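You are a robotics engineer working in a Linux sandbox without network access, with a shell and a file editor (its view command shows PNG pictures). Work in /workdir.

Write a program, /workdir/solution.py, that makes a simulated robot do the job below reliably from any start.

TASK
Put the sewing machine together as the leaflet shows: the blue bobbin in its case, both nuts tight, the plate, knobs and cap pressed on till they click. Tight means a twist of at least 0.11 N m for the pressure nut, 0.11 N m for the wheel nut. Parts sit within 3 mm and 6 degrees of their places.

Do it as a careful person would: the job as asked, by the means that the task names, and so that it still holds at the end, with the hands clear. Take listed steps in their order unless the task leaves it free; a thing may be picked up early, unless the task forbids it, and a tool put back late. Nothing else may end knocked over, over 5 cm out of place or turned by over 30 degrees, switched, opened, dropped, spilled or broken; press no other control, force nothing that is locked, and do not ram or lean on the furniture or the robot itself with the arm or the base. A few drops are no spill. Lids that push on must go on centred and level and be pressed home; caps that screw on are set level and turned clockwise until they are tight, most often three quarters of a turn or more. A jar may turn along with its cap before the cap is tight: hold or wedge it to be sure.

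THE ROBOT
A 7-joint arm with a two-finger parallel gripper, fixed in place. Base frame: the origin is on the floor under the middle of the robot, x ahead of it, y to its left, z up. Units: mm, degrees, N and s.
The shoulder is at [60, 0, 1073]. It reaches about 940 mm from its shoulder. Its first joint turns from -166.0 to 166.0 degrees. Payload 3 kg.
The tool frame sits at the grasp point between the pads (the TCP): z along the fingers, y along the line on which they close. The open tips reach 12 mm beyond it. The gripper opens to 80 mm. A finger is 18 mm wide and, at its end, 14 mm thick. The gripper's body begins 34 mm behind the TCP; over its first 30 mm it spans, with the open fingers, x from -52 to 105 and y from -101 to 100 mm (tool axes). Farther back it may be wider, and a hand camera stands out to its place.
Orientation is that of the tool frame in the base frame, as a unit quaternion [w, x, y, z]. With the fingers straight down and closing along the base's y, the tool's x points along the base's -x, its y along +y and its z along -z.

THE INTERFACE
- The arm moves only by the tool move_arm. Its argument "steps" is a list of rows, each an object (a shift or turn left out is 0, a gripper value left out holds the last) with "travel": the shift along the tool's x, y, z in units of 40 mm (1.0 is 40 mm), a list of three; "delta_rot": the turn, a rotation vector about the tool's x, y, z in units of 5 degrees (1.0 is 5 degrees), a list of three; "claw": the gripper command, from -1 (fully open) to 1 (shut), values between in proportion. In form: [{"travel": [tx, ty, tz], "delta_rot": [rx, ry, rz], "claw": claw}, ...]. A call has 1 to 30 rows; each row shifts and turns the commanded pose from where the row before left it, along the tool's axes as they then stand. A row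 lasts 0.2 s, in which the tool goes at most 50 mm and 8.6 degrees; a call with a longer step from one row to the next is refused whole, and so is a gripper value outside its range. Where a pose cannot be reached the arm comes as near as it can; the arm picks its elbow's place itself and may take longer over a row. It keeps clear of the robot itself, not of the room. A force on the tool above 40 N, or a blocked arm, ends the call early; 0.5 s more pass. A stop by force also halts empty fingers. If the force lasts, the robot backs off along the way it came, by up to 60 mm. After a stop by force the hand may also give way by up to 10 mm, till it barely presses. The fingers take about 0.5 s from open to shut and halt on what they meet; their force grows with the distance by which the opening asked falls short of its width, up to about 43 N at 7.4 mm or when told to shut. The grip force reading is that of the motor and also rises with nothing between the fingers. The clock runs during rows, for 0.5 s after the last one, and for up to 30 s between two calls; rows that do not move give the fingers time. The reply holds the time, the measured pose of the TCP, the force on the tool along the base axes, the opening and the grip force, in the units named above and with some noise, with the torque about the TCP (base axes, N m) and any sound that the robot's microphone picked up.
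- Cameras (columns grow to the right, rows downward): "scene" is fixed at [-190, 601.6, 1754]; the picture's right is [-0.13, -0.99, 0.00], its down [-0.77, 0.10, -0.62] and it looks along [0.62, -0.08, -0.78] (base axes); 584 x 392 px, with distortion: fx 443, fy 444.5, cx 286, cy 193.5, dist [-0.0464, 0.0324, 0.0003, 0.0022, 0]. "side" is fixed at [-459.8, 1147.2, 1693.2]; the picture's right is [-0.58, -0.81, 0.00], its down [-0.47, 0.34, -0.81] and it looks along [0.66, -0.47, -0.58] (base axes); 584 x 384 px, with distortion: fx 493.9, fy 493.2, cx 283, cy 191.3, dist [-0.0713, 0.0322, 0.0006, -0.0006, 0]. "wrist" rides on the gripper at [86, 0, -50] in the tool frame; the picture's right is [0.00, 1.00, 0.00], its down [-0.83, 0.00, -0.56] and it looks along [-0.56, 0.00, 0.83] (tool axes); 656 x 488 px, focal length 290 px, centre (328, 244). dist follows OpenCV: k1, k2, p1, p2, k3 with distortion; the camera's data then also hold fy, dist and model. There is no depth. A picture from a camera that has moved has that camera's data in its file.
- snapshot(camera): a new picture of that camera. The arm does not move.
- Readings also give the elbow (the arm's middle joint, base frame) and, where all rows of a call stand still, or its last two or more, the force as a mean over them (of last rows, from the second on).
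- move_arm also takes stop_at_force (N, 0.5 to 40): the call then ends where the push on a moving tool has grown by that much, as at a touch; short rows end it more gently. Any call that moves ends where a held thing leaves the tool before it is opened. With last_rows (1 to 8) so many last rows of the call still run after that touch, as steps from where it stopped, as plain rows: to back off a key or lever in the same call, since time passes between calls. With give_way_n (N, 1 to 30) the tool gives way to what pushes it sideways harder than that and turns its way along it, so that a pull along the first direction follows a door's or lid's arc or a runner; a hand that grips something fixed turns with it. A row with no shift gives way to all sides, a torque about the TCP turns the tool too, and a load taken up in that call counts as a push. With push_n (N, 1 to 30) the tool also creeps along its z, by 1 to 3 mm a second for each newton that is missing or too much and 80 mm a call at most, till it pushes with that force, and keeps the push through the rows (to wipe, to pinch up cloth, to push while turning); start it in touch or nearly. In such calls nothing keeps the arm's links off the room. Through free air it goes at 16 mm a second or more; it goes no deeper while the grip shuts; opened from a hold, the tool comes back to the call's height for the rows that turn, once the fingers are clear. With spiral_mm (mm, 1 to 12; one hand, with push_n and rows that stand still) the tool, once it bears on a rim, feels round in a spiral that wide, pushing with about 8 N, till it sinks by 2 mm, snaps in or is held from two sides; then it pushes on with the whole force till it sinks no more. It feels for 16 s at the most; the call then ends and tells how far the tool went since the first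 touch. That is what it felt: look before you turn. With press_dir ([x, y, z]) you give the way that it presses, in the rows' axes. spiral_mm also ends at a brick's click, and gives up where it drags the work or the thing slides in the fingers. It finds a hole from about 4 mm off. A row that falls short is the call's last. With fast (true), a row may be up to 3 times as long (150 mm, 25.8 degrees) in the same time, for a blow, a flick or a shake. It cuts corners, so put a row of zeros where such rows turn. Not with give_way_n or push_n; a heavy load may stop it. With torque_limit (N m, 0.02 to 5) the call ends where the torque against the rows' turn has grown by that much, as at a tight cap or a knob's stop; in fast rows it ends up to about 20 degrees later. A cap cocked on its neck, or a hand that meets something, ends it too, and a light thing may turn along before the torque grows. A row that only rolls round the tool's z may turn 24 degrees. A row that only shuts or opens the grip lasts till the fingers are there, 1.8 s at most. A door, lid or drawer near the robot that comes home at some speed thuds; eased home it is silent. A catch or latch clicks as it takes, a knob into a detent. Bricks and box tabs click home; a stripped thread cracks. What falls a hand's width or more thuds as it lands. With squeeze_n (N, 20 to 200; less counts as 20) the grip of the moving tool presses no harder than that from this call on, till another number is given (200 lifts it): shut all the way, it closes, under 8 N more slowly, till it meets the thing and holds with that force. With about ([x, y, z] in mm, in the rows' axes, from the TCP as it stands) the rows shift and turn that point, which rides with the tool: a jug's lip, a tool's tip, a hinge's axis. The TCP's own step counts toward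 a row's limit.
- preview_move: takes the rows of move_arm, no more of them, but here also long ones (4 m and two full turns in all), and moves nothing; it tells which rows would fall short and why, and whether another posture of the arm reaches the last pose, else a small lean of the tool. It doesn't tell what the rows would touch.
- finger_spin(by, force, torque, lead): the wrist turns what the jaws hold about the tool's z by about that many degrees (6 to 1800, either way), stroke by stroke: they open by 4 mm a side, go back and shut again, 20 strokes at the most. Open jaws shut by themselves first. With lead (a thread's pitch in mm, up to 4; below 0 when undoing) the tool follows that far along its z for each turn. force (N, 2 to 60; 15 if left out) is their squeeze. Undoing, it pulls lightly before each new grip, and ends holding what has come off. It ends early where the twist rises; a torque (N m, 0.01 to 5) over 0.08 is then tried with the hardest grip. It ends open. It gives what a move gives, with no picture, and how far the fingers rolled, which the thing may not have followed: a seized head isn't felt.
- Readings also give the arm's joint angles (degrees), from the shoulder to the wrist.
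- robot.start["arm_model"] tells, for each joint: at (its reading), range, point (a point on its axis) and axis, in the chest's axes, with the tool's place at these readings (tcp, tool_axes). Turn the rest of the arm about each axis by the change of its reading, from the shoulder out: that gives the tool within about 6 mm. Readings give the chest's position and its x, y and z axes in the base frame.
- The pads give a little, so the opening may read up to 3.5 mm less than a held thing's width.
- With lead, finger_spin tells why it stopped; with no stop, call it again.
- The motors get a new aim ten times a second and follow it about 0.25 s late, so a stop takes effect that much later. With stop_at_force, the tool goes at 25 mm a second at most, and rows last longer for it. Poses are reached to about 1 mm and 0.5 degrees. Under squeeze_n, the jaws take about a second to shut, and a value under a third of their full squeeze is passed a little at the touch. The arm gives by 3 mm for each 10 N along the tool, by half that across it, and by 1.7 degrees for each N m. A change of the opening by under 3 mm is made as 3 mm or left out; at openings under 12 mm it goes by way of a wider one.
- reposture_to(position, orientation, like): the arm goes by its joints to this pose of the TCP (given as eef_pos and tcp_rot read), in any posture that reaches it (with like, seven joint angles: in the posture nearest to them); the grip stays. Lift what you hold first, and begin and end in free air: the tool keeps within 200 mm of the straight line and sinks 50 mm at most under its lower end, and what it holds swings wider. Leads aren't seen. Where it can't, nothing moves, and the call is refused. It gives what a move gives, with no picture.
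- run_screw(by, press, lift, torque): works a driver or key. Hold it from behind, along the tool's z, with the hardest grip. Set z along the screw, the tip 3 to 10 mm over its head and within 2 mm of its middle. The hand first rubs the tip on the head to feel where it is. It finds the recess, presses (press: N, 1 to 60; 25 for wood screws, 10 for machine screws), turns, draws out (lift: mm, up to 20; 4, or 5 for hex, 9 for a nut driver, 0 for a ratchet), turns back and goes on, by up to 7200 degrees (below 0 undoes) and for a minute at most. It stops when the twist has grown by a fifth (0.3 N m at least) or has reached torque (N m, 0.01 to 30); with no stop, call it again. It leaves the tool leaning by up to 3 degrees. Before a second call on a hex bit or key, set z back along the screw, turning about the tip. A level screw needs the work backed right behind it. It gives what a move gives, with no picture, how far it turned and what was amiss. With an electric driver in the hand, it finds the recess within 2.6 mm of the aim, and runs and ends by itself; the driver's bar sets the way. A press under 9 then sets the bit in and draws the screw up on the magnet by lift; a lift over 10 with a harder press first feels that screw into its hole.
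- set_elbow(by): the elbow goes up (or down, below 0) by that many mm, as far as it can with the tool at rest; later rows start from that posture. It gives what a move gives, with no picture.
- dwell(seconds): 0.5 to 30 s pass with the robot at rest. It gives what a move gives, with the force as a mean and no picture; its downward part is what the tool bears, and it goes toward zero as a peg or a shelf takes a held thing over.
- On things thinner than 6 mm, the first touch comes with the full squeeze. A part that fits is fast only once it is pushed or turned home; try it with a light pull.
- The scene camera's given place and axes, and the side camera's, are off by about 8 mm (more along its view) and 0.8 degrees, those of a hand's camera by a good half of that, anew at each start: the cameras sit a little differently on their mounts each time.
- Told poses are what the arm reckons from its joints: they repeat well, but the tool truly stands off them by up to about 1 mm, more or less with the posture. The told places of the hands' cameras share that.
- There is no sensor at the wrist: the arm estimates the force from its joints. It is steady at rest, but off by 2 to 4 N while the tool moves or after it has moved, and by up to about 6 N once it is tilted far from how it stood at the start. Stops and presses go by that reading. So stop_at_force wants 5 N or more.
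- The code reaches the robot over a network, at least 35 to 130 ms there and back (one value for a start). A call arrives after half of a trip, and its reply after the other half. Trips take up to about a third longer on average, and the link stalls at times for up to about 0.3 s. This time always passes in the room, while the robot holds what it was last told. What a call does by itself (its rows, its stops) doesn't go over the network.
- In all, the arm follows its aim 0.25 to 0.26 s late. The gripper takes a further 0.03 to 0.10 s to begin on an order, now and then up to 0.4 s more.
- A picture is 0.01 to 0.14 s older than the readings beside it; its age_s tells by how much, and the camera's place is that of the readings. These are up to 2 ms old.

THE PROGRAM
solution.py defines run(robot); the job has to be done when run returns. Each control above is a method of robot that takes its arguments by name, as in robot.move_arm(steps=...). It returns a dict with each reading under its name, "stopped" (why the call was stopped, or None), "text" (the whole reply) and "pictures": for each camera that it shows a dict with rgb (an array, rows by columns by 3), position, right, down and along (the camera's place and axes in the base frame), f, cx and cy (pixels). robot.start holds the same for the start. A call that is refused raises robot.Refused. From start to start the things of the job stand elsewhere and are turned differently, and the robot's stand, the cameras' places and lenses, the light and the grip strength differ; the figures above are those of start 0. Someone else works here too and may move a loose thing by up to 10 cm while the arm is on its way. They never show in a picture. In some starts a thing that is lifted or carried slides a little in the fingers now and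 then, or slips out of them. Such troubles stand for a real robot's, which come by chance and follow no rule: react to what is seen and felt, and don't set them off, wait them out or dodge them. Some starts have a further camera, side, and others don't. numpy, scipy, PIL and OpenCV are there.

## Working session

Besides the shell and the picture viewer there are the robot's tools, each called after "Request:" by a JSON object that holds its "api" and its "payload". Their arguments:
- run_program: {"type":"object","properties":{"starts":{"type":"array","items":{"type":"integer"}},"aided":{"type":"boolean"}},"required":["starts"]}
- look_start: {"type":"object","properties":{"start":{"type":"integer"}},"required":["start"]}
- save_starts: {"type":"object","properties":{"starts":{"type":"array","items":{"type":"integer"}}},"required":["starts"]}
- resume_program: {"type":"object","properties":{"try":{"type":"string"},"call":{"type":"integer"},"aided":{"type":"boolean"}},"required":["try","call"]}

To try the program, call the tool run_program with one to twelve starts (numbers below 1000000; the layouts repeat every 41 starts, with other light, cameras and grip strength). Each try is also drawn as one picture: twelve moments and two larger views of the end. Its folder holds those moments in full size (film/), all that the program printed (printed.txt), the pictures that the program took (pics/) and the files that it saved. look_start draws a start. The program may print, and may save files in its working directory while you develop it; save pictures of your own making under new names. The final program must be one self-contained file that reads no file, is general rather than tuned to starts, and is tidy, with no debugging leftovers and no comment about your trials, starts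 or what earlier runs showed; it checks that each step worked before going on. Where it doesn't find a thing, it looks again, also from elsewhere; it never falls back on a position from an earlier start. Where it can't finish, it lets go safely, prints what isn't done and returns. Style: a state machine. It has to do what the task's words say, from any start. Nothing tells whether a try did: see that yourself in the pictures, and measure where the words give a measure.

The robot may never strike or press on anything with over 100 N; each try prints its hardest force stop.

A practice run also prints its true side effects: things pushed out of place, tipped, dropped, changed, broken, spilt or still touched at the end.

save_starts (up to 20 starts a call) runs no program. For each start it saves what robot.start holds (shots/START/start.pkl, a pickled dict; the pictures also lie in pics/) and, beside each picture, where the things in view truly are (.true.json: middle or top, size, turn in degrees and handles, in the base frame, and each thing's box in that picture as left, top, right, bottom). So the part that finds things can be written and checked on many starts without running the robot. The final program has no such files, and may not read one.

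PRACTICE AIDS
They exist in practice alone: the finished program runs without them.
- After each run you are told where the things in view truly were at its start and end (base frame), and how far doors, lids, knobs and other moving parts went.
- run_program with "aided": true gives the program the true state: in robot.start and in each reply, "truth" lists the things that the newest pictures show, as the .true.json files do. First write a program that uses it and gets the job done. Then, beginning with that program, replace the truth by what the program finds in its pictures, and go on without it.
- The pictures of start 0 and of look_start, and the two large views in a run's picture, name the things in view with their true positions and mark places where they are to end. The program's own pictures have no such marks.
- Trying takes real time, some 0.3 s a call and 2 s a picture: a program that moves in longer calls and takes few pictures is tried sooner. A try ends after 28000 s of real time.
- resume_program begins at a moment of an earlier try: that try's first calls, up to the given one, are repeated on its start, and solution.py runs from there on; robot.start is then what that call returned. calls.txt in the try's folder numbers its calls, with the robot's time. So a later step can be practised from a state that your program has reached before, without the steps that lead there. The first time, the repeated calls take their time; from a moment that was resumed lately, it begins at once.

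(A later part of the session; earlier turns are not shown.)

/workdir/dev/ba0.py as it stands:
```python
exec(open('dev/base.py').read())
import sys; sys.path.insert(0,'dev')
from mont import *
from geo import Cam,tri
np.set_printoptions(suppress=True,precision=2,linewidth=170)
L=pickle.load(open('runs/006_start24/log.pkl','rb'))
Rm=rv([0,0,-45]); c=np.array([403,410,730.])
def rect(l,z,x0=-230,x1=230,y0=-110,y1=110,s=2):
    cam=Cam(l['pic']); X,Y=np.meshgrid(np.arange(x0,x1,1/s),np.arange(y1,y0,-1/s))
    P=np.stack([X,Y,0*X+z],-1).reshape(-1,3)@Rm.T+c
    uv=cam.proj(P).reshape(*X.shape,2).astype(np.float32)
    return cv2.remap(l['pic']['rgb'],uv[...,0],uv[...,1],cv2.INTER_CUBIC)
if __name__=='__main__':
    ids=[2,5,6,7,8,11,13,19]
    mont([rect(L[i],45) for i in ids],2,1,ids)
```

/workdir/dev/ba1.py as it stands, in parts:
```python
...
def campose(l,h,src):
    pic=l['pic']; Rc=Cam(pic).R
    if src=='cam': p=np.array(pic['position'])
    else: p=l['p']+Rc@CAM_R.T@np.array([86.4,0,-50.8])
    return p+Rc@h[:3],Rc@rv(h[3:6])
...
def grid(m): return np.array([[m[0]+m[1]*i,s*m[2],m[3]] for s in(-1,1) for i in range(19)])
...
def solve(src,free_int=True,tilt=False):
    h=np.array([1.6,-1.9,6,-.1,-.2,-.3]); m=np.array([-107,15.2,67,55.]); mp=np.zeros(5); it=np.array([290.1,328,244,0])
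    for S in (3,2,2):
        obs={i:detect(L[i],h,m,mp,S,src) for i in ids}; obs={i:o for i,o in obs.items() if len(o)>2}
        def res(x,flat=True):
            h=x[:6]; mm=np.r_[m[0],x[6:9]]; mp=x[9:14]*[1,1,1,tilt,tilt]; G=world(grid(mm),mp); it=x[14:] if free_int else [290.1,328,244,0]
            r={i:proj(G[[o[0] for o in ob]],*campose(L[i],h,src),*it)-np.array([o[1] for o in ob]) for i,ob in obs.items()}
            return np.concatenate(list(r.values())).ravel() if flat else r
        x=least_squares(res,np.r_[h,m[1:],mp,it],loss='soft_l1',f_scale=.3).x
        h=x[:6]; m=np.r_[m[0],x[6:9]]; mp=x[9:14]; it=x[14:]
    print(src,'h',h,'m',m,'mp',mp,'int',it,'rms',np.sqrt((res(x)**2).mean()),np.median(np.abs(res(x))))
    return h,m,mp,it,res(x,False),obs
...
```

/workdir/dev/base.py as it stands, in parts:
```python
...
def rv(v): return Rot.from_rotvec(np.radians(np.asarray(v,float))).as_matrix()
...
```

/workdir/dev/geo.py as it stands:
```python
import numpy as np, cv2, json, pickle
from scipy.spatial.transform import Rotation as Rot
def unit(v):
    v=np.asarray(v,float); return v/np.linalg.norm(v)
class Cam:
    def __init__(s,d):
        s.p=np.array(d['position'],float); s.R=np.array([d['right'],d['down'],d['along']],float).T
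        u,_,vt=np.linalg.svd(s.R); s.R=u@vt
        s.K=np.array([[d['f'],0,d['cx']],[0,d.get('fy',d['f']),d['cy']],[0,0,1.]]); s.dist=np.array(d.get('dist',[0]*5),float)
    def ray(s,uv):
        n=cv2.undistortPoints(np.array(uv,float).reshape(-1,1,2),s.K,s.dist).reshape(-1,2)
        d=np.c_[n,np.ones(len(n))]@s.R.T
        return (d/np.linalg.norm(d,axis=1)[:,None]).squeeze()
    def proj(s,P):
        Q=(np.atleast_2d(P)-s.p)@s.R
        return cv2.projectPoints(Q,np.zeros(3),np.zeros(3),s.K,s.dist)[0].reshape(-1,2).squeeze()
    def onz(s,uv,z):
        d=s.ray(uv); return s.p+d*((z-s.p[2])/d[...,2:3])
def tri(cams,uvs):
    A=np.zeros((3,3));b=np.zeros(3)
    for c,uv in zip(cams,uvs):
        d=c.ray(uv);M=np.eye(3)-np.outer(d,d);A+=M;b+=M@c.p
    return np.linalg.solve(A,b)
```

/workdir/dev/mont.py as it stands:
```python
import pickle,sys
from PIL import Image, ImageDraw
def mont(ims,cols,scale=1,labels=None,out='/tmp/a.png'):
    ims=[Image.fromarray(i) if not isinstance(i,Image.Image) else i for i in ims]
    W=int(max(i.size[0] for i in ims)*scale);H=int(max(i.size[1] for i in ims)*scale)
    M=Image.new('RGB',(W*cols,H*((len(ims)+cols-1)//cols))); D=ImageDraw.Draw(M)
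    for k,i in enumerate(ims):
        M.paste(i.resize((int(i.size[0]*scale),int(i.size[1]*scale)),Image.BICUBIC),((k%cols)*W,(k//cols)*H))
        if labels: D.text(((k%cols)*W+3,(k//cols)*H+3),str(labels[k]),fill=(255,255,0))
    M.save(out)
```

```bash
cd /workdir; sed -i 's/mp=x\[9:14\]; it=x\[14:\]$/mp=x[9:14]*[1,1,1,tilt,tilt]; it=x[14:] if free_int else it/' dev/ba1.py; python3 dev/ba1.py
```

```text
cam h [ 1.59 -1.93  6.   -0.11 -0.22 -0.33] m [-107.     15.2    67.04   55.53] mp [ 0.34 -0.76 -0.02  0.    0.  ] int [290.1 328.  244.    0. ] rms 0.17546107685864074 0.0990510774583413
cam h [ 1.45 -1.85  5.98 -0.07 -0.25 -0.32] m [-107.     15.2    67.08   55.56] mp [ 0.3  -0.76 -0.02 -0.01  0.06] int [290.06 327.74 243.81   0.  ] rms 0.16844208360280166 0.08850319213613034
cam h [ 1.5  -1.93  6.08 -0.07 -0.26 -0.33] m [-107.     15.2    67.06   55.53] mp [ 0.36 -0.77 -0.03 -0.    0.  ] int [290.   327.73 243.76   0.  ] rms 0.16973750010906744 0.09326860473180432
tcp h [ 1.38 -1.78  6.07 -0.1  -0.21 -0.3 ] m [-107.     15.21   67.08   55.38] mp [ 0.21  0.04 -0.04  0.    0.  ] int [290.1 328.  244.    0. ] rms 0.15681247134102438 0.08896687163488082
tcp h [ 1.3  -1.97  6.18 -0.1  -0.21 -0.3 ] m [-107.     15.21   67.08   55.3 ] mp [ 0.15  0.1  -0.03  0.04  0.06] int [290.17 327.91 243.89  -0.  ] rms 0.13991898280771997 0.08791914311268556
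tcp h [ 1.38 -1.95  6.28 -0.09 -0.24 -0.3 ] m [-107.     15.21   67.09   55.29] mp [ 0.21  0.05 -0.04  0.    0.  ] int [290.12 327.85 243.85  -0.  ] rms 0.14606494036459458 0.08814926732244999
2 19 [0.19 0.05] [0.03 0.02]
5 22 [-0.05  0.11] [0.04 0.03]
6 22 [-0.06  0.03] [0.03 0.04]
7 29 [ 0.04 -0.03] [0.1  0.05]
8 38 [-0.04 -0.  ] [0.04 0.07]
9 17 [-0.2  -0.25] [0.07 0.09]
10 31 [-0.11  0.05] [0.12 0.06]
11 31 [-0.12 -0.08] [0.21 0.12]
12 32 [0.13 0.08] [0.06 0.09]
13 30 [0.09 0.01] [0.06 0.11]
14 30 [0.09 0.05] [0.11 0.12]
15 31 [-0.08  0.12] [0.14 0.06]
16 29 [ 0.14 -0.22] [0.1  0.09]
17 26 [ 0.19 -0.06] [0.17 0.06]
18 25 [-0.02  0.  ] [0.03 0.04]
19 27 [ 0.   -0.12] [0.03 0.07]
20 19 [-0.04  0.04] [0.11 0.11]
21 8 [-0.34  0.21] [0.14 0.26]
22 23 [-0.02 -0.04] [0.05 0.05]
23 17 [-0.26  0.1 ] [0.04 0.04]
24 12 [-0.17  0.1 ] [0.04 0.21]
25 15 [-0.18  0.03] [0.03 0.03]
26 16 [0.14 0.09] [0.03 0.05]
27 16 [-0.11  0.1 ] [0.24 0.21]
28 37 [ 0.15 -0.02] [0.03 0.09]
29 18 [-0.05 -0.14] [0.04 0.03]
```

```bash
cd /workdir; cat > dev/ba2.py <<'EOF'
exec(open('dev/ba1.py').read().split("if __name__=='__main__':\n  for")[0])
h,m,mp,it,r,obs=solve('tcp',False)
V={}
for i in ids:
    p,R=campose(L[i],h,'tcp')
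    Rw=rv([0,0,-45+mp[2]]); o=c+[mp[0],mp[1],m[3]-55]
    p=Rw.T@(p-o); R=Rw.T@R
    G=grid([m[0],15.2,67,55])[[x[0] for x in obs[i]]]; uv=np.array([x[1] for x in obs[i]])
    x=least_squares(lambda x:np.r_[(proj(G,p+x[:3],R@rv(x[3:]))-uv).ravel()/.1,x[:3]/.25,x[3:]/.02],np.zeros(6),loss='soft_l1').x
    V[i]=(L[i]['pic']['rgb'],p+x[:3],R@rv(x[3:]))
pickle.dump(V,open('dev/views24.pkl','wb'))
EOF
python3 dev/ba2.py
cat > dev/pl.py <<'EOF'
exec(open('dev/base.py').read())
import sys; sys.path.insert(0,'dev')
from mont import *
np.set_printoptions(suppress=True,precision=2,linewidth=170)
V=pickle.load(open('dev/views24.pkl','rb'))
def proj(P,p,R):
    Q=(P-p)@R; return Q[...,:2]/Q[...,2:]*290.1+[328,244]
def plane(i,ax,val,a0,a1,b0,b1,s=8,gam=.6,tick=10):
    im,p,R=V[i] if not isinstance(i,tuple) else i
    A,B=np.meshgrid(a0+(np.arange(int((a1-a0)*s))+.5)/s,b1-(np.arange(int((b1-b0)*s))+.5)/s); C=0*A+val
    P=np.stack({'z':[A,B,C],'y':[A,C,B],'x':[C,A,B]}[ax],-1); uv=proj(P,p,R).astype(np.float32)
    o=cv2.remap(im,uv[...,0],uv[...,1],cv2.INTER_CUBIC); o=(255*(o/255.)**gam).astype(np.uint8)
    for a in range(int(np.ceil(a0/tick))*tick,int(a1),tick):
        x=int((a-a0)*s); o[::4,x]=(0,255,255); cv2.putText(o,str(a),(x+2,o.shape[0]-4),0,.38,(255,255,0))
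    for b in range(int(np.ceil((b0+.01)/tick))*tick,int(b1),tick):
        y=int((b1-b)*s); o[y,::4]=(0,255,255); cv2.putText(o,str(b),(2,y-2),0,.38,(255,255,0))
    return o
EOF
python3 -c "
exec(open('dev/pl.py').read())
ids=[2,5,8,9,10,11,12,13,28]
mont([plane(i,'z',55,-190,-110,-45,25,7) for i in ids],3,1,ids)
"
```

```text
tcp h [ 1.38 -1.78  6.07 -0.1  -0.21 -0.3 ] m [-107.     15.21   67.08   55.38] mp [ 0.21  0.04 -0.04  0.    0.  ] int [290.1 328.  244.    0. ] rms 0.15681247134102438 0.08896687163488082
```

View /tmp/a.png

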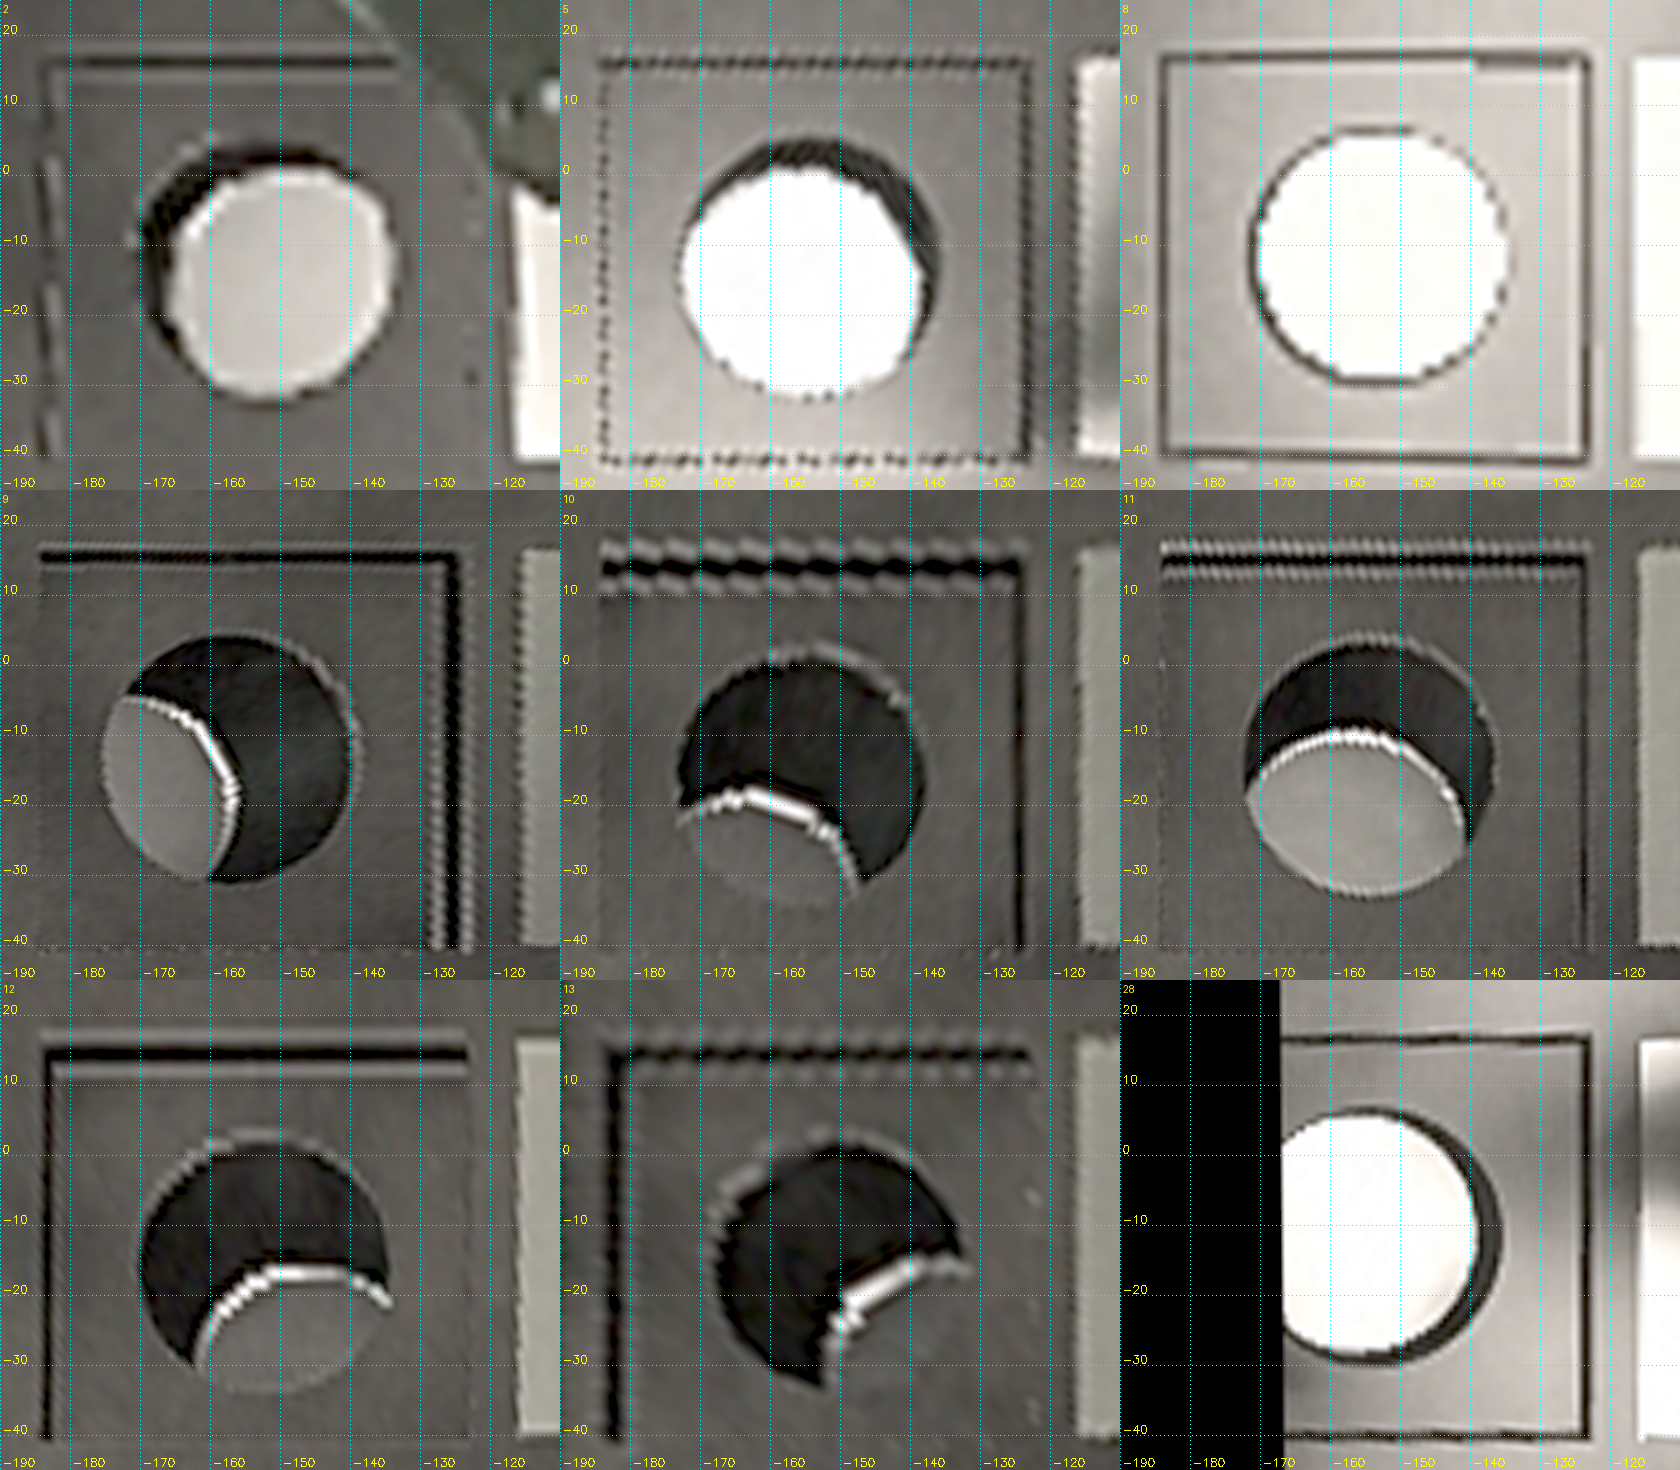

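```bash
cd /workdir; python3 -c "
exec(open('dev/pl.py').read())
ims=[plane(i,'y',0,-115,35,205,300,6) for i in (12,27,24,7)]+[plane(i,'y',0,90,240,165,260,6) for i in (15,17,21,24)]
mont(ims,2,1,[12,27,24,7,15,17,21,24])
"
```

```text
(no output)
```

View /tmp/a.png

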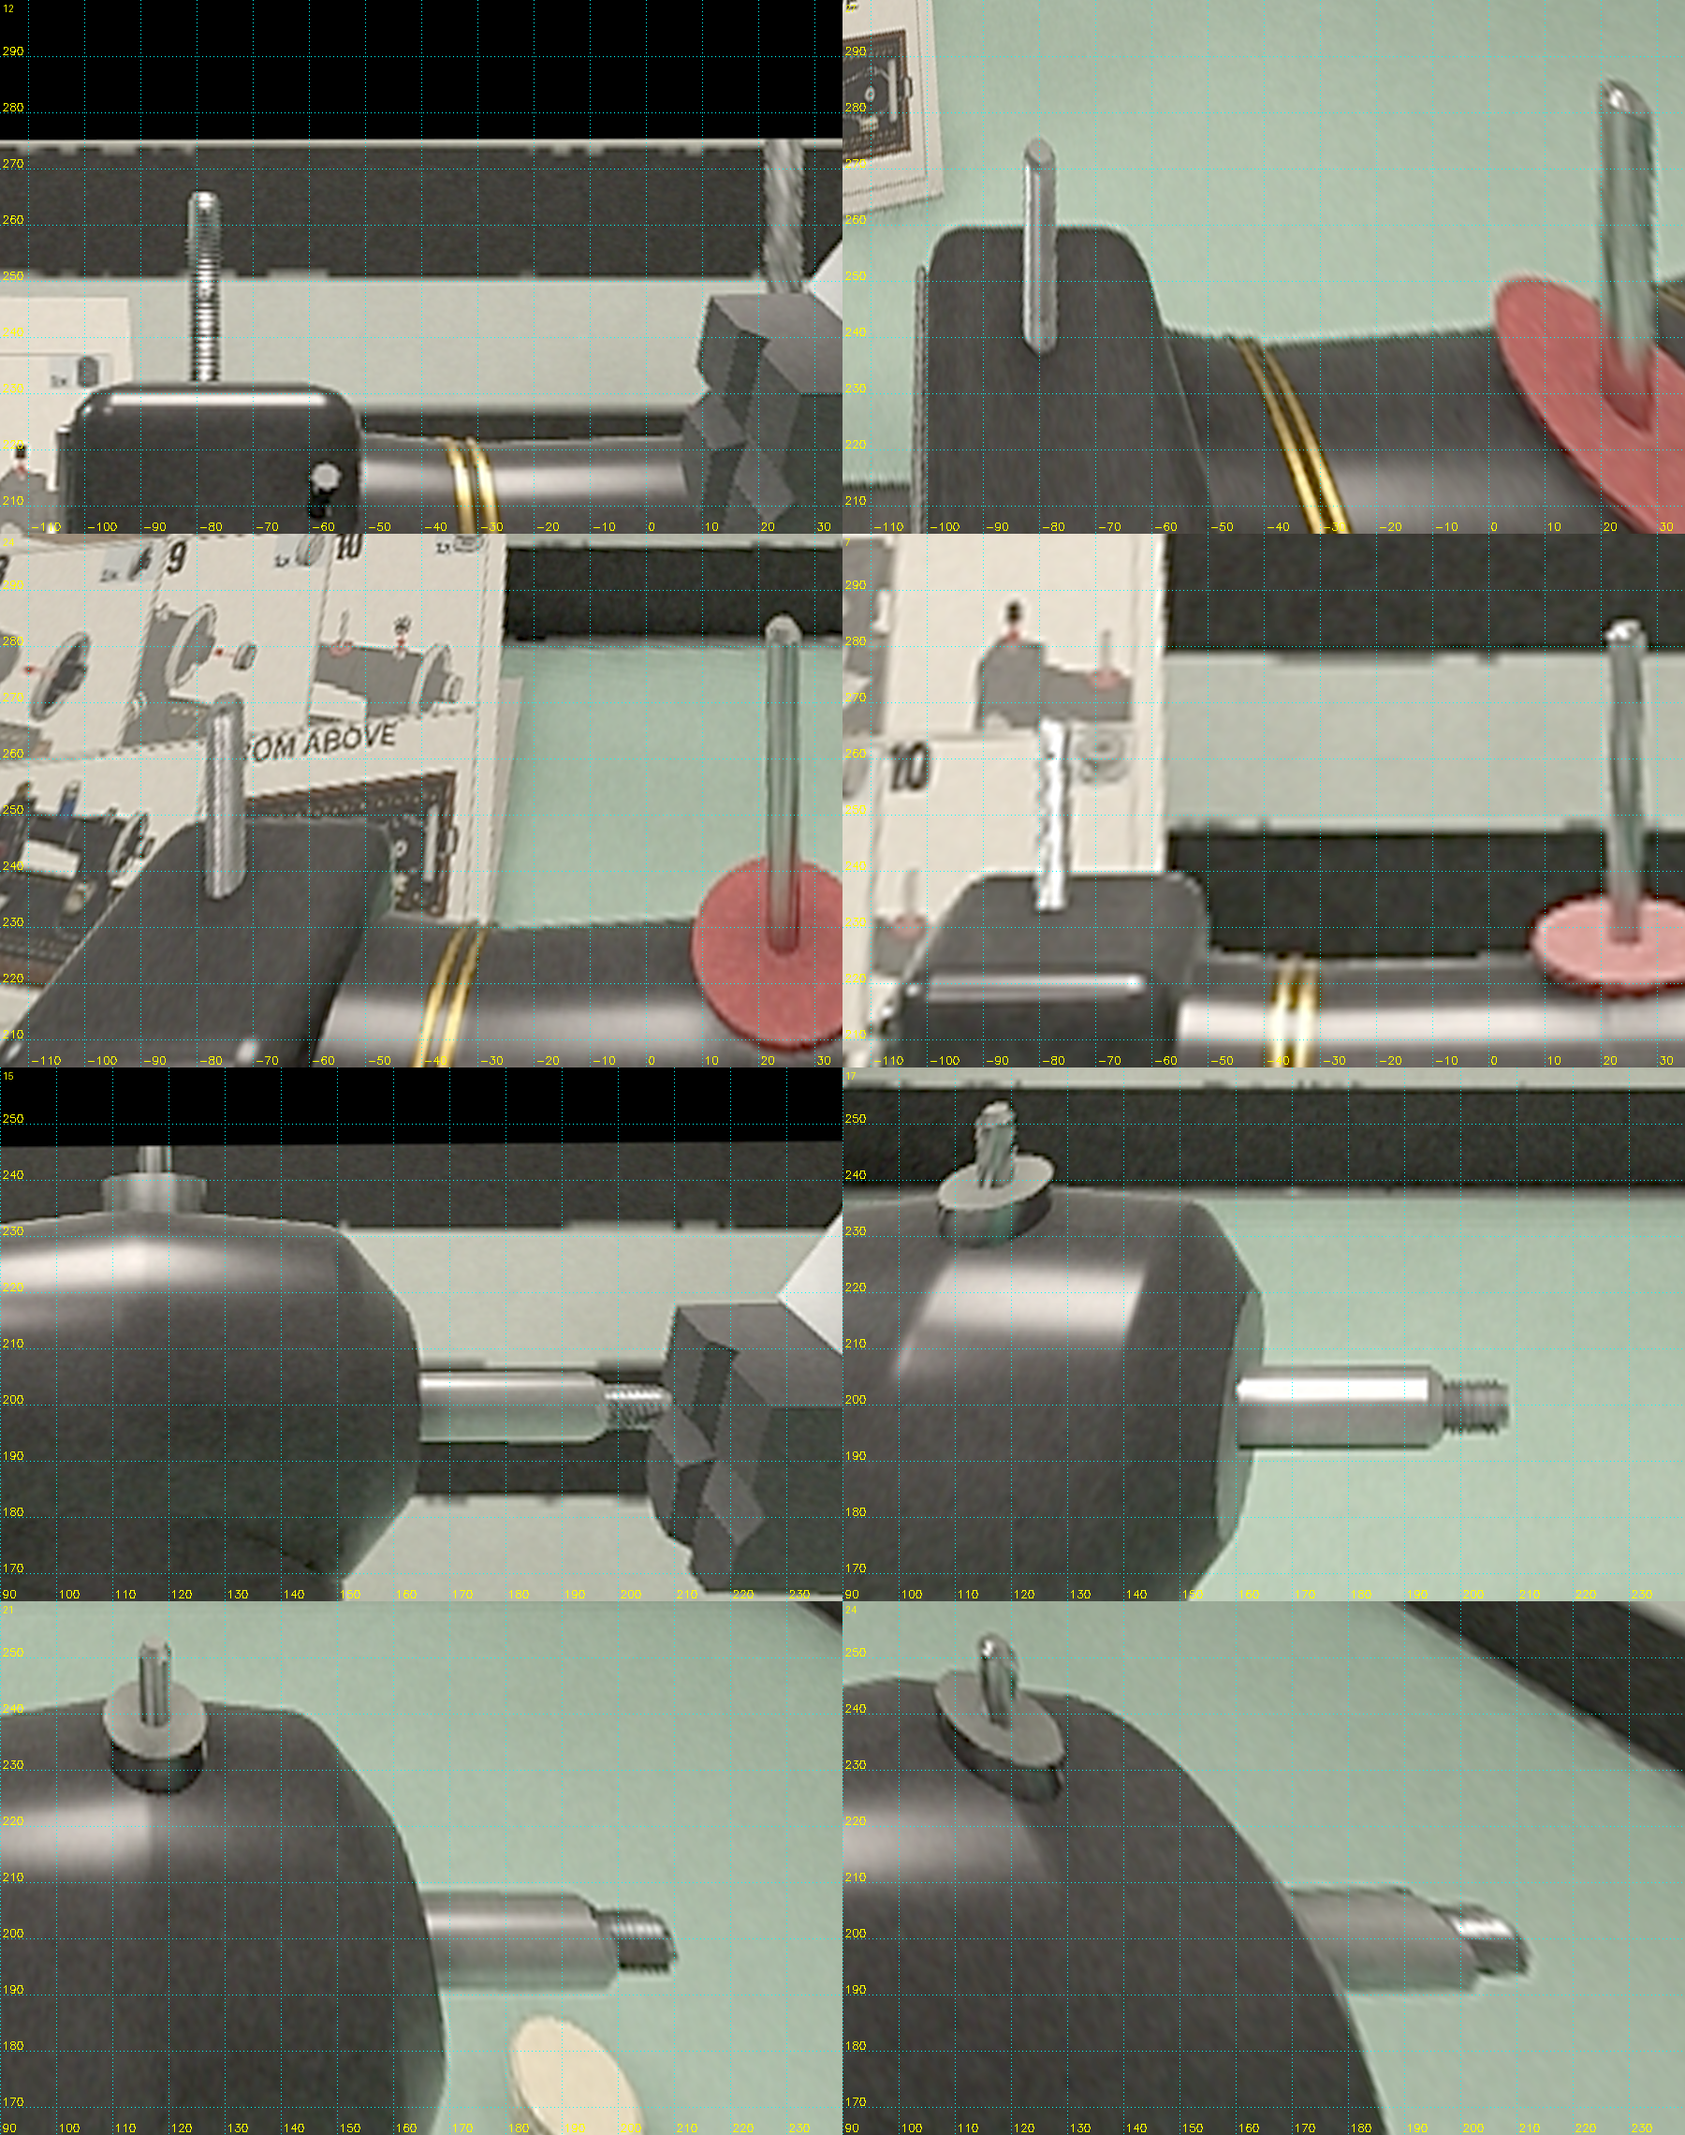

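```bash
cd /workdir; python3 -c "
exec(open('dev/pl.py').read())
ims=[plane(i,'y',-25,-110,-50,105,185,7) for i in (11,12,13)]+[plane(i,'x',-79,-60,0,105,185,7) for i in (11,)]
ims+=[plane(i,'y',-42,90,150,80,160,7) for i in (14,15,16)]+[plane(i,'x',117.5,-80,-20,80,160,7) for i in (18,)]
ims+=[plane(i,'x',117.5,-80,-20,80,160,7) for i in (16,13,14)]+[plane(i,'z',118,90,150,-90,-10,7) for i in (20,)]
mont(ims,4,1,[11,12,13,11,14,15,16,18,16,13,14,20])
"
```

```text
(no output)
```

View /tmp/a.png

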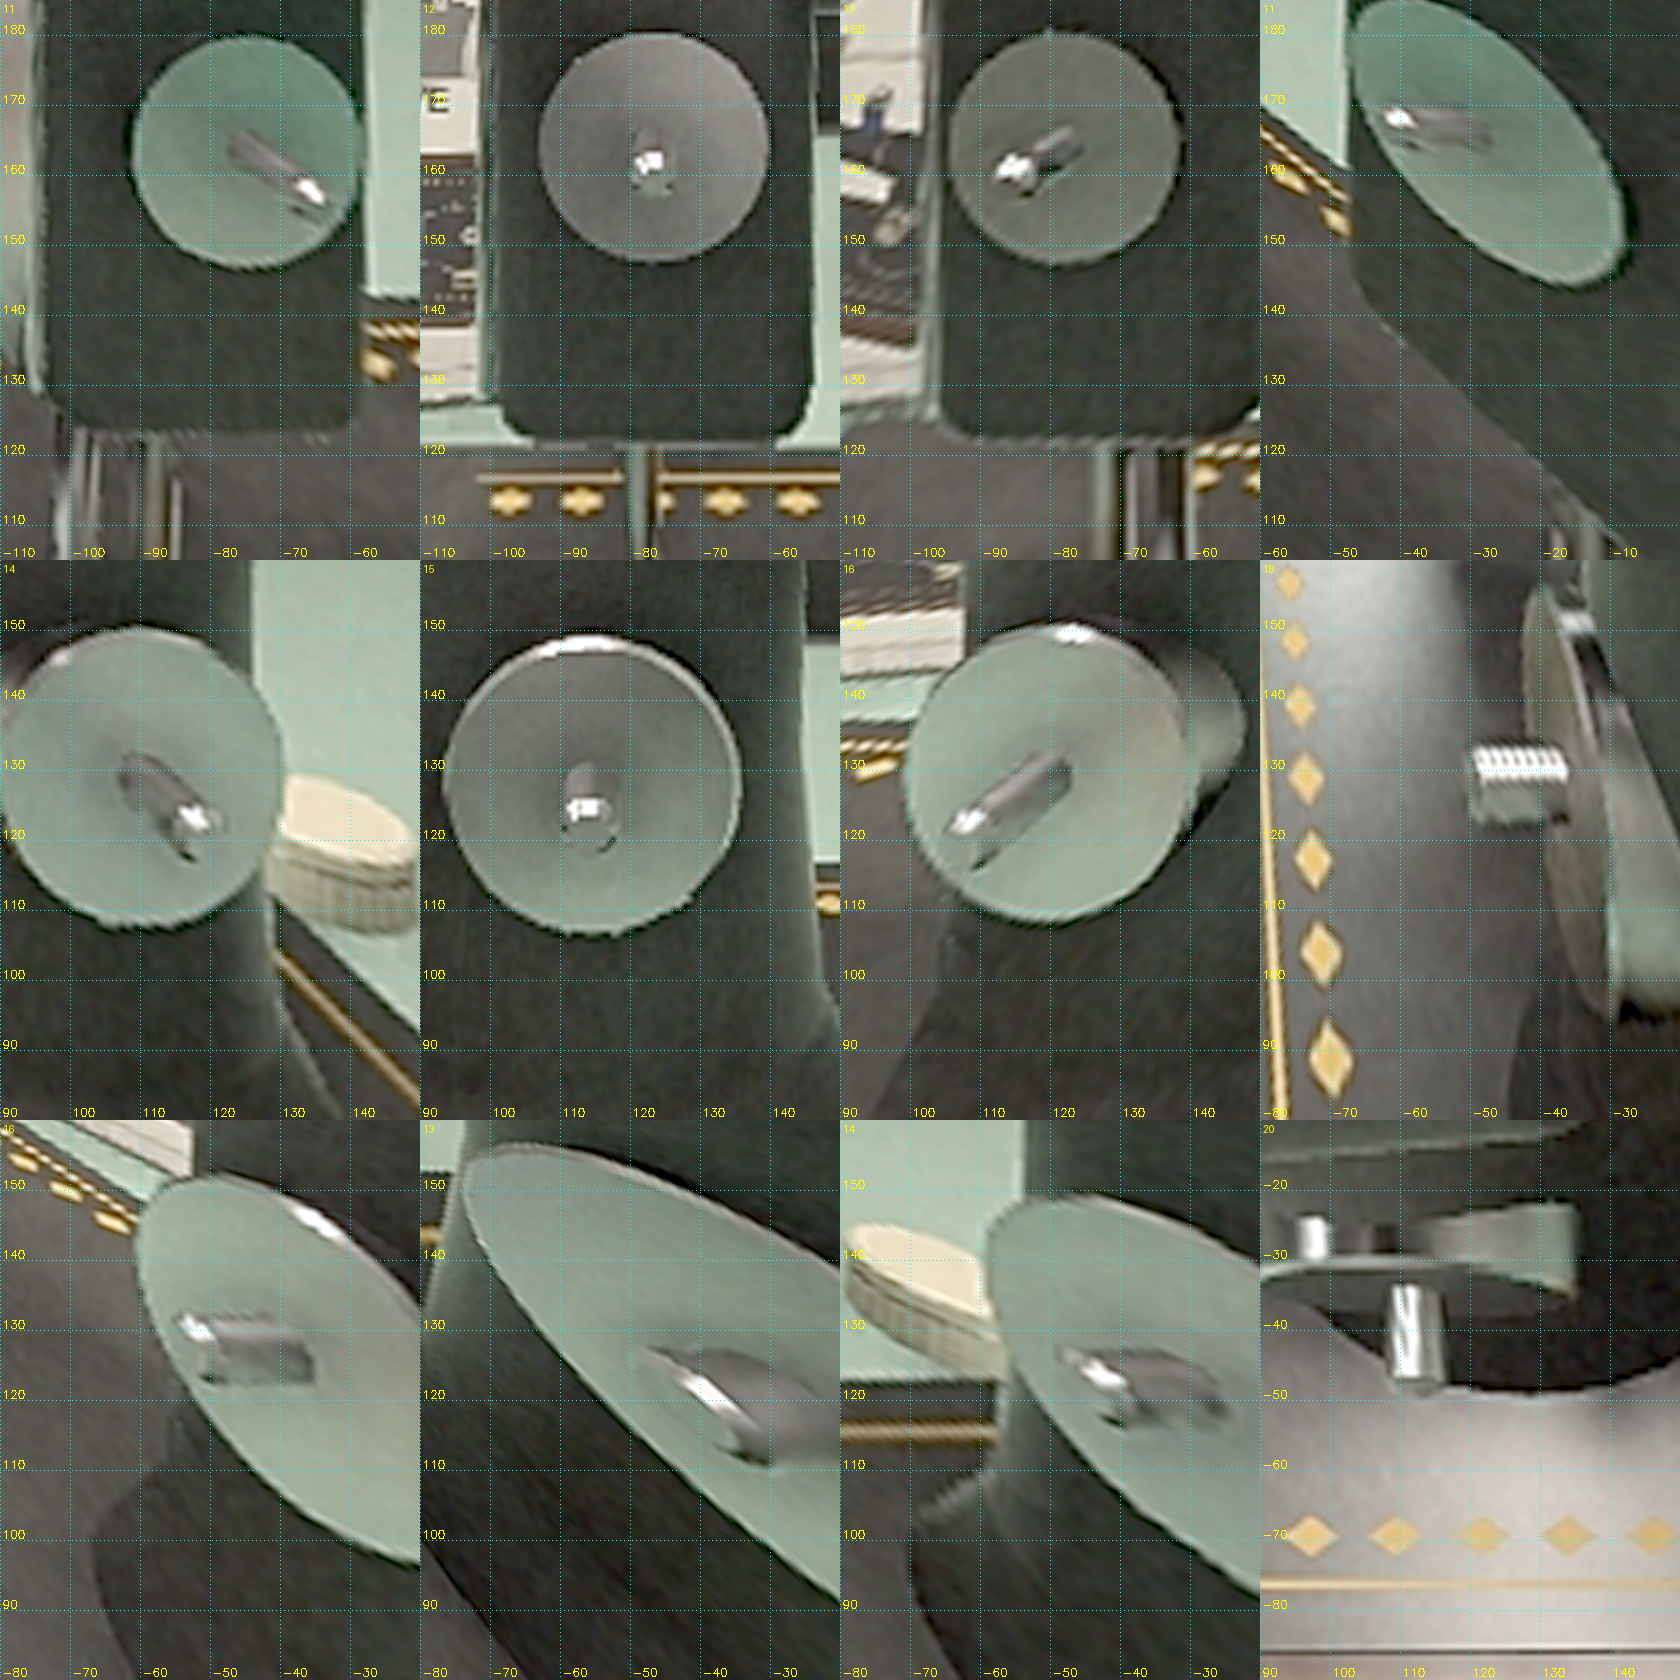

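```bash
cd /workdir; cat > dev/ef.py <<'EOF'
exec(open('dev/pl.py').read())
from scipy.optimize import least_squares
from scipy.ndimage import map_coordinates
def edges(im,uv,n,S):
    t=np.arange(-S-1,S+1.01,.25); P=uv[:,None]+n[:,None]*t[:,None]
    pr=cv2.remap(im,P[...,0].astype(np.float32),P[...,1].astype(np.float32),cv2.INTER_CUBIC)
    g=np.linalg.norm(pr[:,4:]-pr[:,:-4],axis=2); g=g[:,1:-1]; tt=t[3:-3]
    k=g[:,1:-1].argmax(1)+1; r=np.arange(len(k)); a,b,c=g[r,k-1],g[r,k],g[r,k+1]
    ok=(b>=a)&(b>=c)&(b>14)&(uv.min(1)>3)&(uv[:,0]<652)&(uv[:,1]<484)
    return uv+n*(tt[k]+.25*(a-c)/(2*np.minimum(a-2*b+c,-1e-6)))[:,None],ok
def fit(fn,x,views,name):
    x=np.array(x,float)
    for S in (3,2,1.25,1.25):
        ob=[]
        for i in views:
            im,p,R=V[i]; P,T=fn(x,p); uv=proj(P,p,R); t=proj(P+T*.1,p,R)-uv; t/=np.linalg.norm(t,axis=1)[:,None]; n=t[:,::-1]*[1,-1]
            e,ok=edges(im.astype(np.float32),uv,n,S); ob.append((p,R,e,n,ok))
        f=lambda x:np.concatenate([((proj(fn(x,p)[0],p,R)-e)*n).sum(1)[ok] for p,R,e,n,ok in ob])
        s=least_squares(f,x,loss='cauchy',f_scale=.3); x=s.x
    print(name,x,len(s.fun),np.median(np.abs(s.fun)).round(2))
a=np.linspace(0,2*np.pi,60,endpoint=False); E=np.eye(3)
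def circ(k):
    u,v=E[(k+1)%3],E[(k+2)%3]
    return lambda x,p:(x[:3]+x[3]*(np.outer(np.cos(a),u)+np.outer(np.sin(a),v)),np.outer(-np.sin(a),u)+np.outer(np.cos(a),v))
def cyl(k,lo,hi):
    def fn(x,p):
        C=np.insert(x[:2],k,0)+np.outer(np.linspace(lo,hi,12),E[k]); w=np.cross(E[k],C-p); w/=np.linalg.norm(w,axis=1)[:,None]
        return np.r_[C+w*x[2],C-w*x[2]],np.tile(E[k],(24,1))
    return fn
fit(circ(2),[-154.3,-12,52,18],[2,5,8,9,10,11,12,13,28],'well')
fit(circ(1),[-76.5,-28,165,16],[11,12,13,7,24,27,21],'tension disc')
fit(circ(1),[114.5,-36,125,22],[12,13,14,15,16,17,7,21,24,11],'stitch disc')
fit(circ(2),[24.5,0,227,16],[2,5,6,8,17,20,21,22,23,24,25,26,28,29],'felt')
fit(circ(2),[117.5,0,240,9],[17,20,21,22,23,24,25,26,19,18],'collar')
fit(cyl(2,238,262),[-79.3,8,3],[11,12,13,24,25,27,28,29,22,21,7],'presser')
fit(cyl(2,245,280),[24.5,0,3],[11,21,22,24,25,26,27,28,29,19,18,17,7],'reelpin')
fit(cyl(2,243,251),[117.5,0,2.5],[14,17,18,19,21,22,24,25,26,12],'winder')
fit(cyl(0,172,192),[0,200,6],[15,17,18,19,20,21,22,24,25,7,2],'shaft')
fit(cyl(0,200,206),[0,200,4],[15,17,18,19,20,21,22,24,25,7,2],'shaft thread')
fit(cyl(1,-39,-31),[-76.5,165,3],[11,13,24,27,21,28,29,18,22,5],'tension pin')
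fit(cyl(1,-47,-40),[114.5,125,3.5],[11,12,13,14,16,17,18,19,20,21,22,23,24],'stitch pin')
def rectf(x,p):
    t=np.linspace(-.8,.8,12); o=np.ones(12)
    P=np.r_[np.c_[t*x[3],o*x[4]],np.c_[t*x[3],-o*x[4]],np.c_[o*x[3],t*x[4]],np.c_[-o*x[3],t*x[4]]]
    return np.c_[P,np.zeros(48)]+x[:3],np.repeat(E[[0,0,1,1]],12,0)
fit(rectf,[-83,-12,55.2,33,29],[2,5,7,9,10,11,12,13,14,16,8],'needle plate')
fit(rectf,[0,0,55,190,90],[2,5,7,9,10,11,12,13,14,16,8,19],'bed')
EOF
python3 dev/ef.py
```

```text
well [-153.62  -12.05   51.4    18.3 ] 490 0.21
tension disc [-76.63 -27.51 164.88  16.11] 410 0.11
stitch disc [114.4  -35.12 124.9   21.97] 564 0.22
felt [ 24.43  -0.01 227.74  16.1 ] 795 0.18
collar [117.55  -0.08 239.7    9.08] 572 0.2
presser [-78.53   6.13   2.73] 215 0.36
reelpin [24.37  0.01  2.96] 284 0.24
winder [117.56  -0.05   2.83] 229 0.32
shaft [ -0.16 199.72   6.01] 229 0.18
shaft thread [ -0.15 199.66   3.83] 221 0.28
tension pin [-76.05 163.92   1.72] 210 0.42
stitch pin [114.39 124.06   3.31] 255 0.31
needle plate [-83.11 -11.97  55.26  32.71  28.14] 476 0.11
bed [ -0.83  -0.08  54.47 191.72  87.66] 434 0.17
```

```bash
cd /workdir; cat > dev/coarse.py <<'EOF'
exec(open('dev/base.py').read())
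import sys; sys.path.insert(0,'dev')
from geo import Cam
from mont import *
FELT=np.array([24,0,228.])
def model():
    xs=np.linspace(-100,165,12)
    gold=np.array([[x,s*70,55] for x in xs for s in(-1,1)],float)
    dark=np.array([[x,s*45,55] for x in np.linspace(-175,175,9) for s in(-1,1)]+[[x,0,195] for x in(-80,-10,50,90,140)]+[[-180,y,55] for y in (-75,75)]+[[-135,y,55] for y in (-75,75)],float)
    wood=np.array([[x,s*96,27] for x in np.linspace(-190,190,10) for s in(-1,1)]+[[s*201,y,27] for y in(-70,-25,25,70) for s in(-1,1)],float)
    tab=np.array([[x,s*125,0] for x in np.linspace(-200,200,9) for s in(-1,1)]+[[s*230,y,0] for y in(-80,-25,25,80) for s in(-1,1)],float)
    return gold,dark,wood,tab
def maps(rgb):
    f=cv2.GaussianBlur(rgb.astype(np.float32),(0,0),1.0); r,g,b=np.moveaxis(f,2,0); v=f.mean(2)+12
    gold=np.clip(((r+g)/2-b)/v*4,0,1)*(r>g*.98); dark=np.clip((105-v)/35,0,1)*(np.abs(g-r)<14)
    wood=np.clip((r-g)/v*7,0,1); tab=np.clip((g-r)/v*9,0,1)*(v>60)
    return gold,dark,wood,tab
def find(pic):
    cam=Cam(pic); rgb=pic['rgb']; f=cv2.GaussianBlur(rgb.astype(np.float32),(0,0),.8); r,g,b=np.moveaxis(f,2,0)
    red=((r-g>0.13*r+6)&(b>g*.8)&(r>b+8)).astype(np.uint8)
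    n,lab,st,ce=cv2.connectedComponentsWithStats(red); M=maps(rgb); out=[]; H,W=red.shape
    for k in range(1,n):
        d=cam.ray(ce[k])
        if d[2]>-.15 or st[k,4]<6: continue
        P=cam.onz(ce[k],730+228); px=pic['f']/np.linalg.norm(P-cam.p)
        if not 12<max(st[k,2:4])/px<60: continue
        best=(-1,)
        for yaw in range(-180,180,2):
            R=rv([0,0,yaw]); sc=[]
            for m,pts in zip(M,model_):
                uv=np.round(cam.proj((pts-FELT)@R.T+P)).astype(int); ok=(uv>=0).all(1)&(uv[:,0]<W)&(uv[:,1]<H)
                sc.append(m[uv[ok,1],uv[ok,0]].sum()/len(pts))
            s=np.prod(np.array(sc)+.03)**.25
            if s>best[0]: best=(s,yaw,P-R@FELT,np.round(sc,2))
        out.append(best)
    return sorted(out,key=lambda o:-o[0])
model_=model()
if __name__=='__main__':
  np.set_printoptions(suppress=True,precision=0)
  res={}
  for s in range(44):
    st=pickle.load(open(f'shots/{s}/start.pkl','rb')); line=f'{s:2d}'
    for c,p in st['pictures'].items():
        o=find(p); line+=f' | {c[:2]} '+(f'{o[0][0]:.2f} {o[0][1]:4d} {o[0][2][:2]} ({o[1][0] if len(o)>1 else 0:.2f})' if o else '-')
        if o: res.setdefault(s,[]).append((c,)+o[0])
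    print(line)
  pickle.dump(res,open('dev/coarse.pkl','wb'))
EOF
time python3 dev/coarse.py
```

```text
 0 | sc 0.68  -46 [589. 514.] (0.31) | wr 0.73  -48 [575. 514.] (0.20) | si 0.67  -48 [570. 534.] (0.19)
 1 | sc 0.65  -46 [544. 421.] (0.26) | wr 0.49  132 [573. 357.] (0.20) | si 0.68  -42 [526. 405.] (0.20)
 2 | sc 0.46  -38 [469. 495.] (0.10) | wr 0.69  -44 [508. 524.] (0.27) | si 0.67  -48 [491. 513.] (0.10)
 3 | sc 0.71  -44 [405. 611.] (0.35) | wr 0.25 -136 [473. 324.] (0.20) | si 0.82  -44 [382. 631.] (0.30)
 4 | sc 0.88  -44 [525. 430.] (0.38) | wr 0.76  -46 [541. 404.] (0.31) | si 0.60  -46 [543. 410.] (0.25)
 5 | sc 0.71  -46 [552. 543.] (0.20) | wr 0.59  132 [589. 511.] (0.19) | si 0.76  -44 [562. 547.] (0.21)
 6 | sc 0.76  -46 [457. 465.] (0.15) | wr 0.74  -48 [467. 483.] (0.31) | si 0.77  -44 [481. 480.] (0.16)
 7 | sc 0.73  -44 [611. 409.] (0.35) | wr 0.31 -112 [569. 125.] (0.21) | si 0.90  -44 [626. 403.] (0.34)
 8 | sc 0.68  -48 [526. 410.] (0.31) | wr 0.76  -46 [548. 416.] (0.34) | si 0.89  -46 [557. 405.] (0.37)
 9 | sc 0.69  -90 [761.  52.] (0.28) | wr 0.28   96 [876. 405.] (0.27) | si 0.69  -92 [773.  59.] (0.29)
10 | sc 0.66  -48 [607. 477.] (0.15) | wr 0.66  -48 [613. 476.] (0.24) | si 0.70  -46 [627. 466.] (0.21)
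11 | sc 0.54  -46 [455. 411.] (0.29) | wr 0.63  -42 [470. 412.] (0.29) | si 0.75  -44 [473. 405.] (0.32)
12 | sc 0.77  -44 [432. 475.] (0.32) | wr 0.50  -44 [400. 470.] (0.31) | si 0.84  -46 [412. 484.] (0.28)
13 | sc 0.78  -46 [338. 457.] (0.21) | wr - | si 0.67  -46 [327. 479.] (0.15)
14 | sc 0.71  -44 [630. 416.] (0.22) | wr 0.76  -48 [606. 402.] (0.37) | si 0.84  -44 [634. 400.] (0.26)
15 | sc 0.72  -42 [571. 520.] (0.30) | wr 0.66  -46 [578. 511.] (0.27) | si 0.77  -44 [590. 498.] (0.24)
16 | sc 0.69  -92 [674. -83.] (0.28) | wr 0.27 -140 [ 484. -252.] (0.26) | si 0.82  -90 [664. -97.] (0.32)
17 | sc 0.62  -48 [454. 537.] (0.28) | wr 0.26 -132 [419. 341.] (0.00) | si 0.79  -44 [477. 540.] (0.25)
18 | sc 0.72  -46 [524. 409.] (0.27) | wr 0.72  -48 [537. 405.] (0.30) | si 0.69  -46 [539. 402.] (0.29)
19 | sc 0.29  144 [587. 455.] (0.13) | wr 0.76  -44 [551. 474.] (0.24) | si 0.84  -44 [549. 485.] (0.21)
20 | sc 0.81  -48 [444. 451.] (0.32) | wr 0.58  -44 [433. 451.] (0.34) | si 0.95  -44 [449. 442.] (0.38)
21 | sc 0.63  -46 [370. 548.] (0.14) | wr 0.72  -46 [398. 551.] (0.36) | si 0.70  -46 [396. 564.] (0.15)
22 | sc 0.50  -46 [460. 514.] (0.14) | wr 0.58  -52 [513. 506.] (0.29) | si 0.79  -44 [514. 512.] (0.16)
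23 | sc 0.65  -44 [435. 628.] (0.15) | wr 0.76  -46 [413. 624.] (0.30) | si 0.67  -46 [412. 607.] (0.12)
24 | sc 0.78  -48 [442. 408.] (0.25) | wr 0.77  -46 [404. 407.] (0.38) | si 0.74  -48 [440. 381.] (0.30)
25 | sc 0.75  -46 [589. 439.] (0.33) | wr 0.82  -44 [576. 445.] (0.31) | si 0.73  -46 [590. 451.] (0.32)
26 | sc 0.75  -46 [453. 469.] (0.31) | wr 0.76  -46 [466. 484.] (0.38) | si 0.83  -44 [471. 486.] (0.34)
27 | sc 0.49  -56 [371. 519.] (0.16) | wr 0.71  -48 [418. 510.] (0.23) | si 0.80  -46 [428. 516.] (0.27)
28 | sc 0.70  -46 [472. 519.] (0.24) | wr - | si 0.75  -46 [406. 512.] (0.16)
29 | sc 0.78  -46 [405. 424.] (0.28) | wr 0.66  -44 [402. 412.] (0.32) | si 0.91  -46 [378. 423.] (0.29)
30 | sc 0.75  -44 [540. 349.] (0.25) | wr 0.52  -44 [540. 331.] (0.32) | si 0.73  -46 [530. 332.] (0.26)
31 | sc 0.66  -42 [487. 348.] (0.24) | wr 0.76  -46 [509. 369.] (0.31) | si 0.91  -44 [523. 367.] (0.37)
32 | sc 0.78  -46 [561. 447.] (0.28) | wr 0.82  -42 [584. 450.] (0.19) | si 0.76  -48 [560. 451.] (0.16)
33 | sc 0.78  -46 [532. 358.] (0.16) | wr 0.52  -46 [509. 372.] (0.29) | si 0.84  -46 [513. 373.] (0.30)
34 | sc 0.75  -88 [736. -32.] (0.26) | wr 0.72  -86 [731. -36.] (0.33) | si 0.85  -92 [723. -33.] (0.29)
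35 | sc 0.79  -46 [457. 398.] (0.28) | wr 0.43  136 [505. 376.] (0.32) | si 0.78  -48 [467. 415.] (0.24)
36 | sc 0.29  170 [295. 235.] (0.26) | wr 0.66  -46 [499. 516.] (0.23) | si 0.38  164 [289. 214.] (0.00)
37 | sc 0.77  -46 [614. 401.] (0.21) | wr 0.72  -46 [609. 409.] (0.31) | si 0.62  -46 [605. 389.] (0.10)
38 | sc 0.73  -46 [460. 432.] (0.24) | wr 0.57  -48 [473. 409.] (0.32) | si 0.72  -44 [490. 417.] (0.27)
39 | sc 0.68  -92 [566. 116.] (0.32) | wr 0.71  -90 [571. 102.] (0.31) | si 0.75  -92 [548. 109.] (0.28)
40 | sc 0.71  -46 [502. 515.] (0.26) | wr 0.74  -48 [510. 515.] (0.34) | si 0.77  -46 [490. 506.] (0.17)
41 | sc 0.77  -46 [574. 514.] (0.29) | wr 0.79  -46 [588. 512.] (0.22) | si 0.42  -46 [563. 518.] (0.10)
42 | sc 0.79  -44 [550. 419.] (0.31) | wr 0.78  -42 [549. 410.] (0.30) | si 0.90  -44 [549. 405.] (0.40)
43 | sc 0.66  -42 [506. 527.] (0.16) | wr 0.64  -48 [501. 518.] (0.19) | si 0.76  -48 [515. 513.] (0.14)
real	0m20.749s
user	0m19.708s
sys	0m0.706s
```

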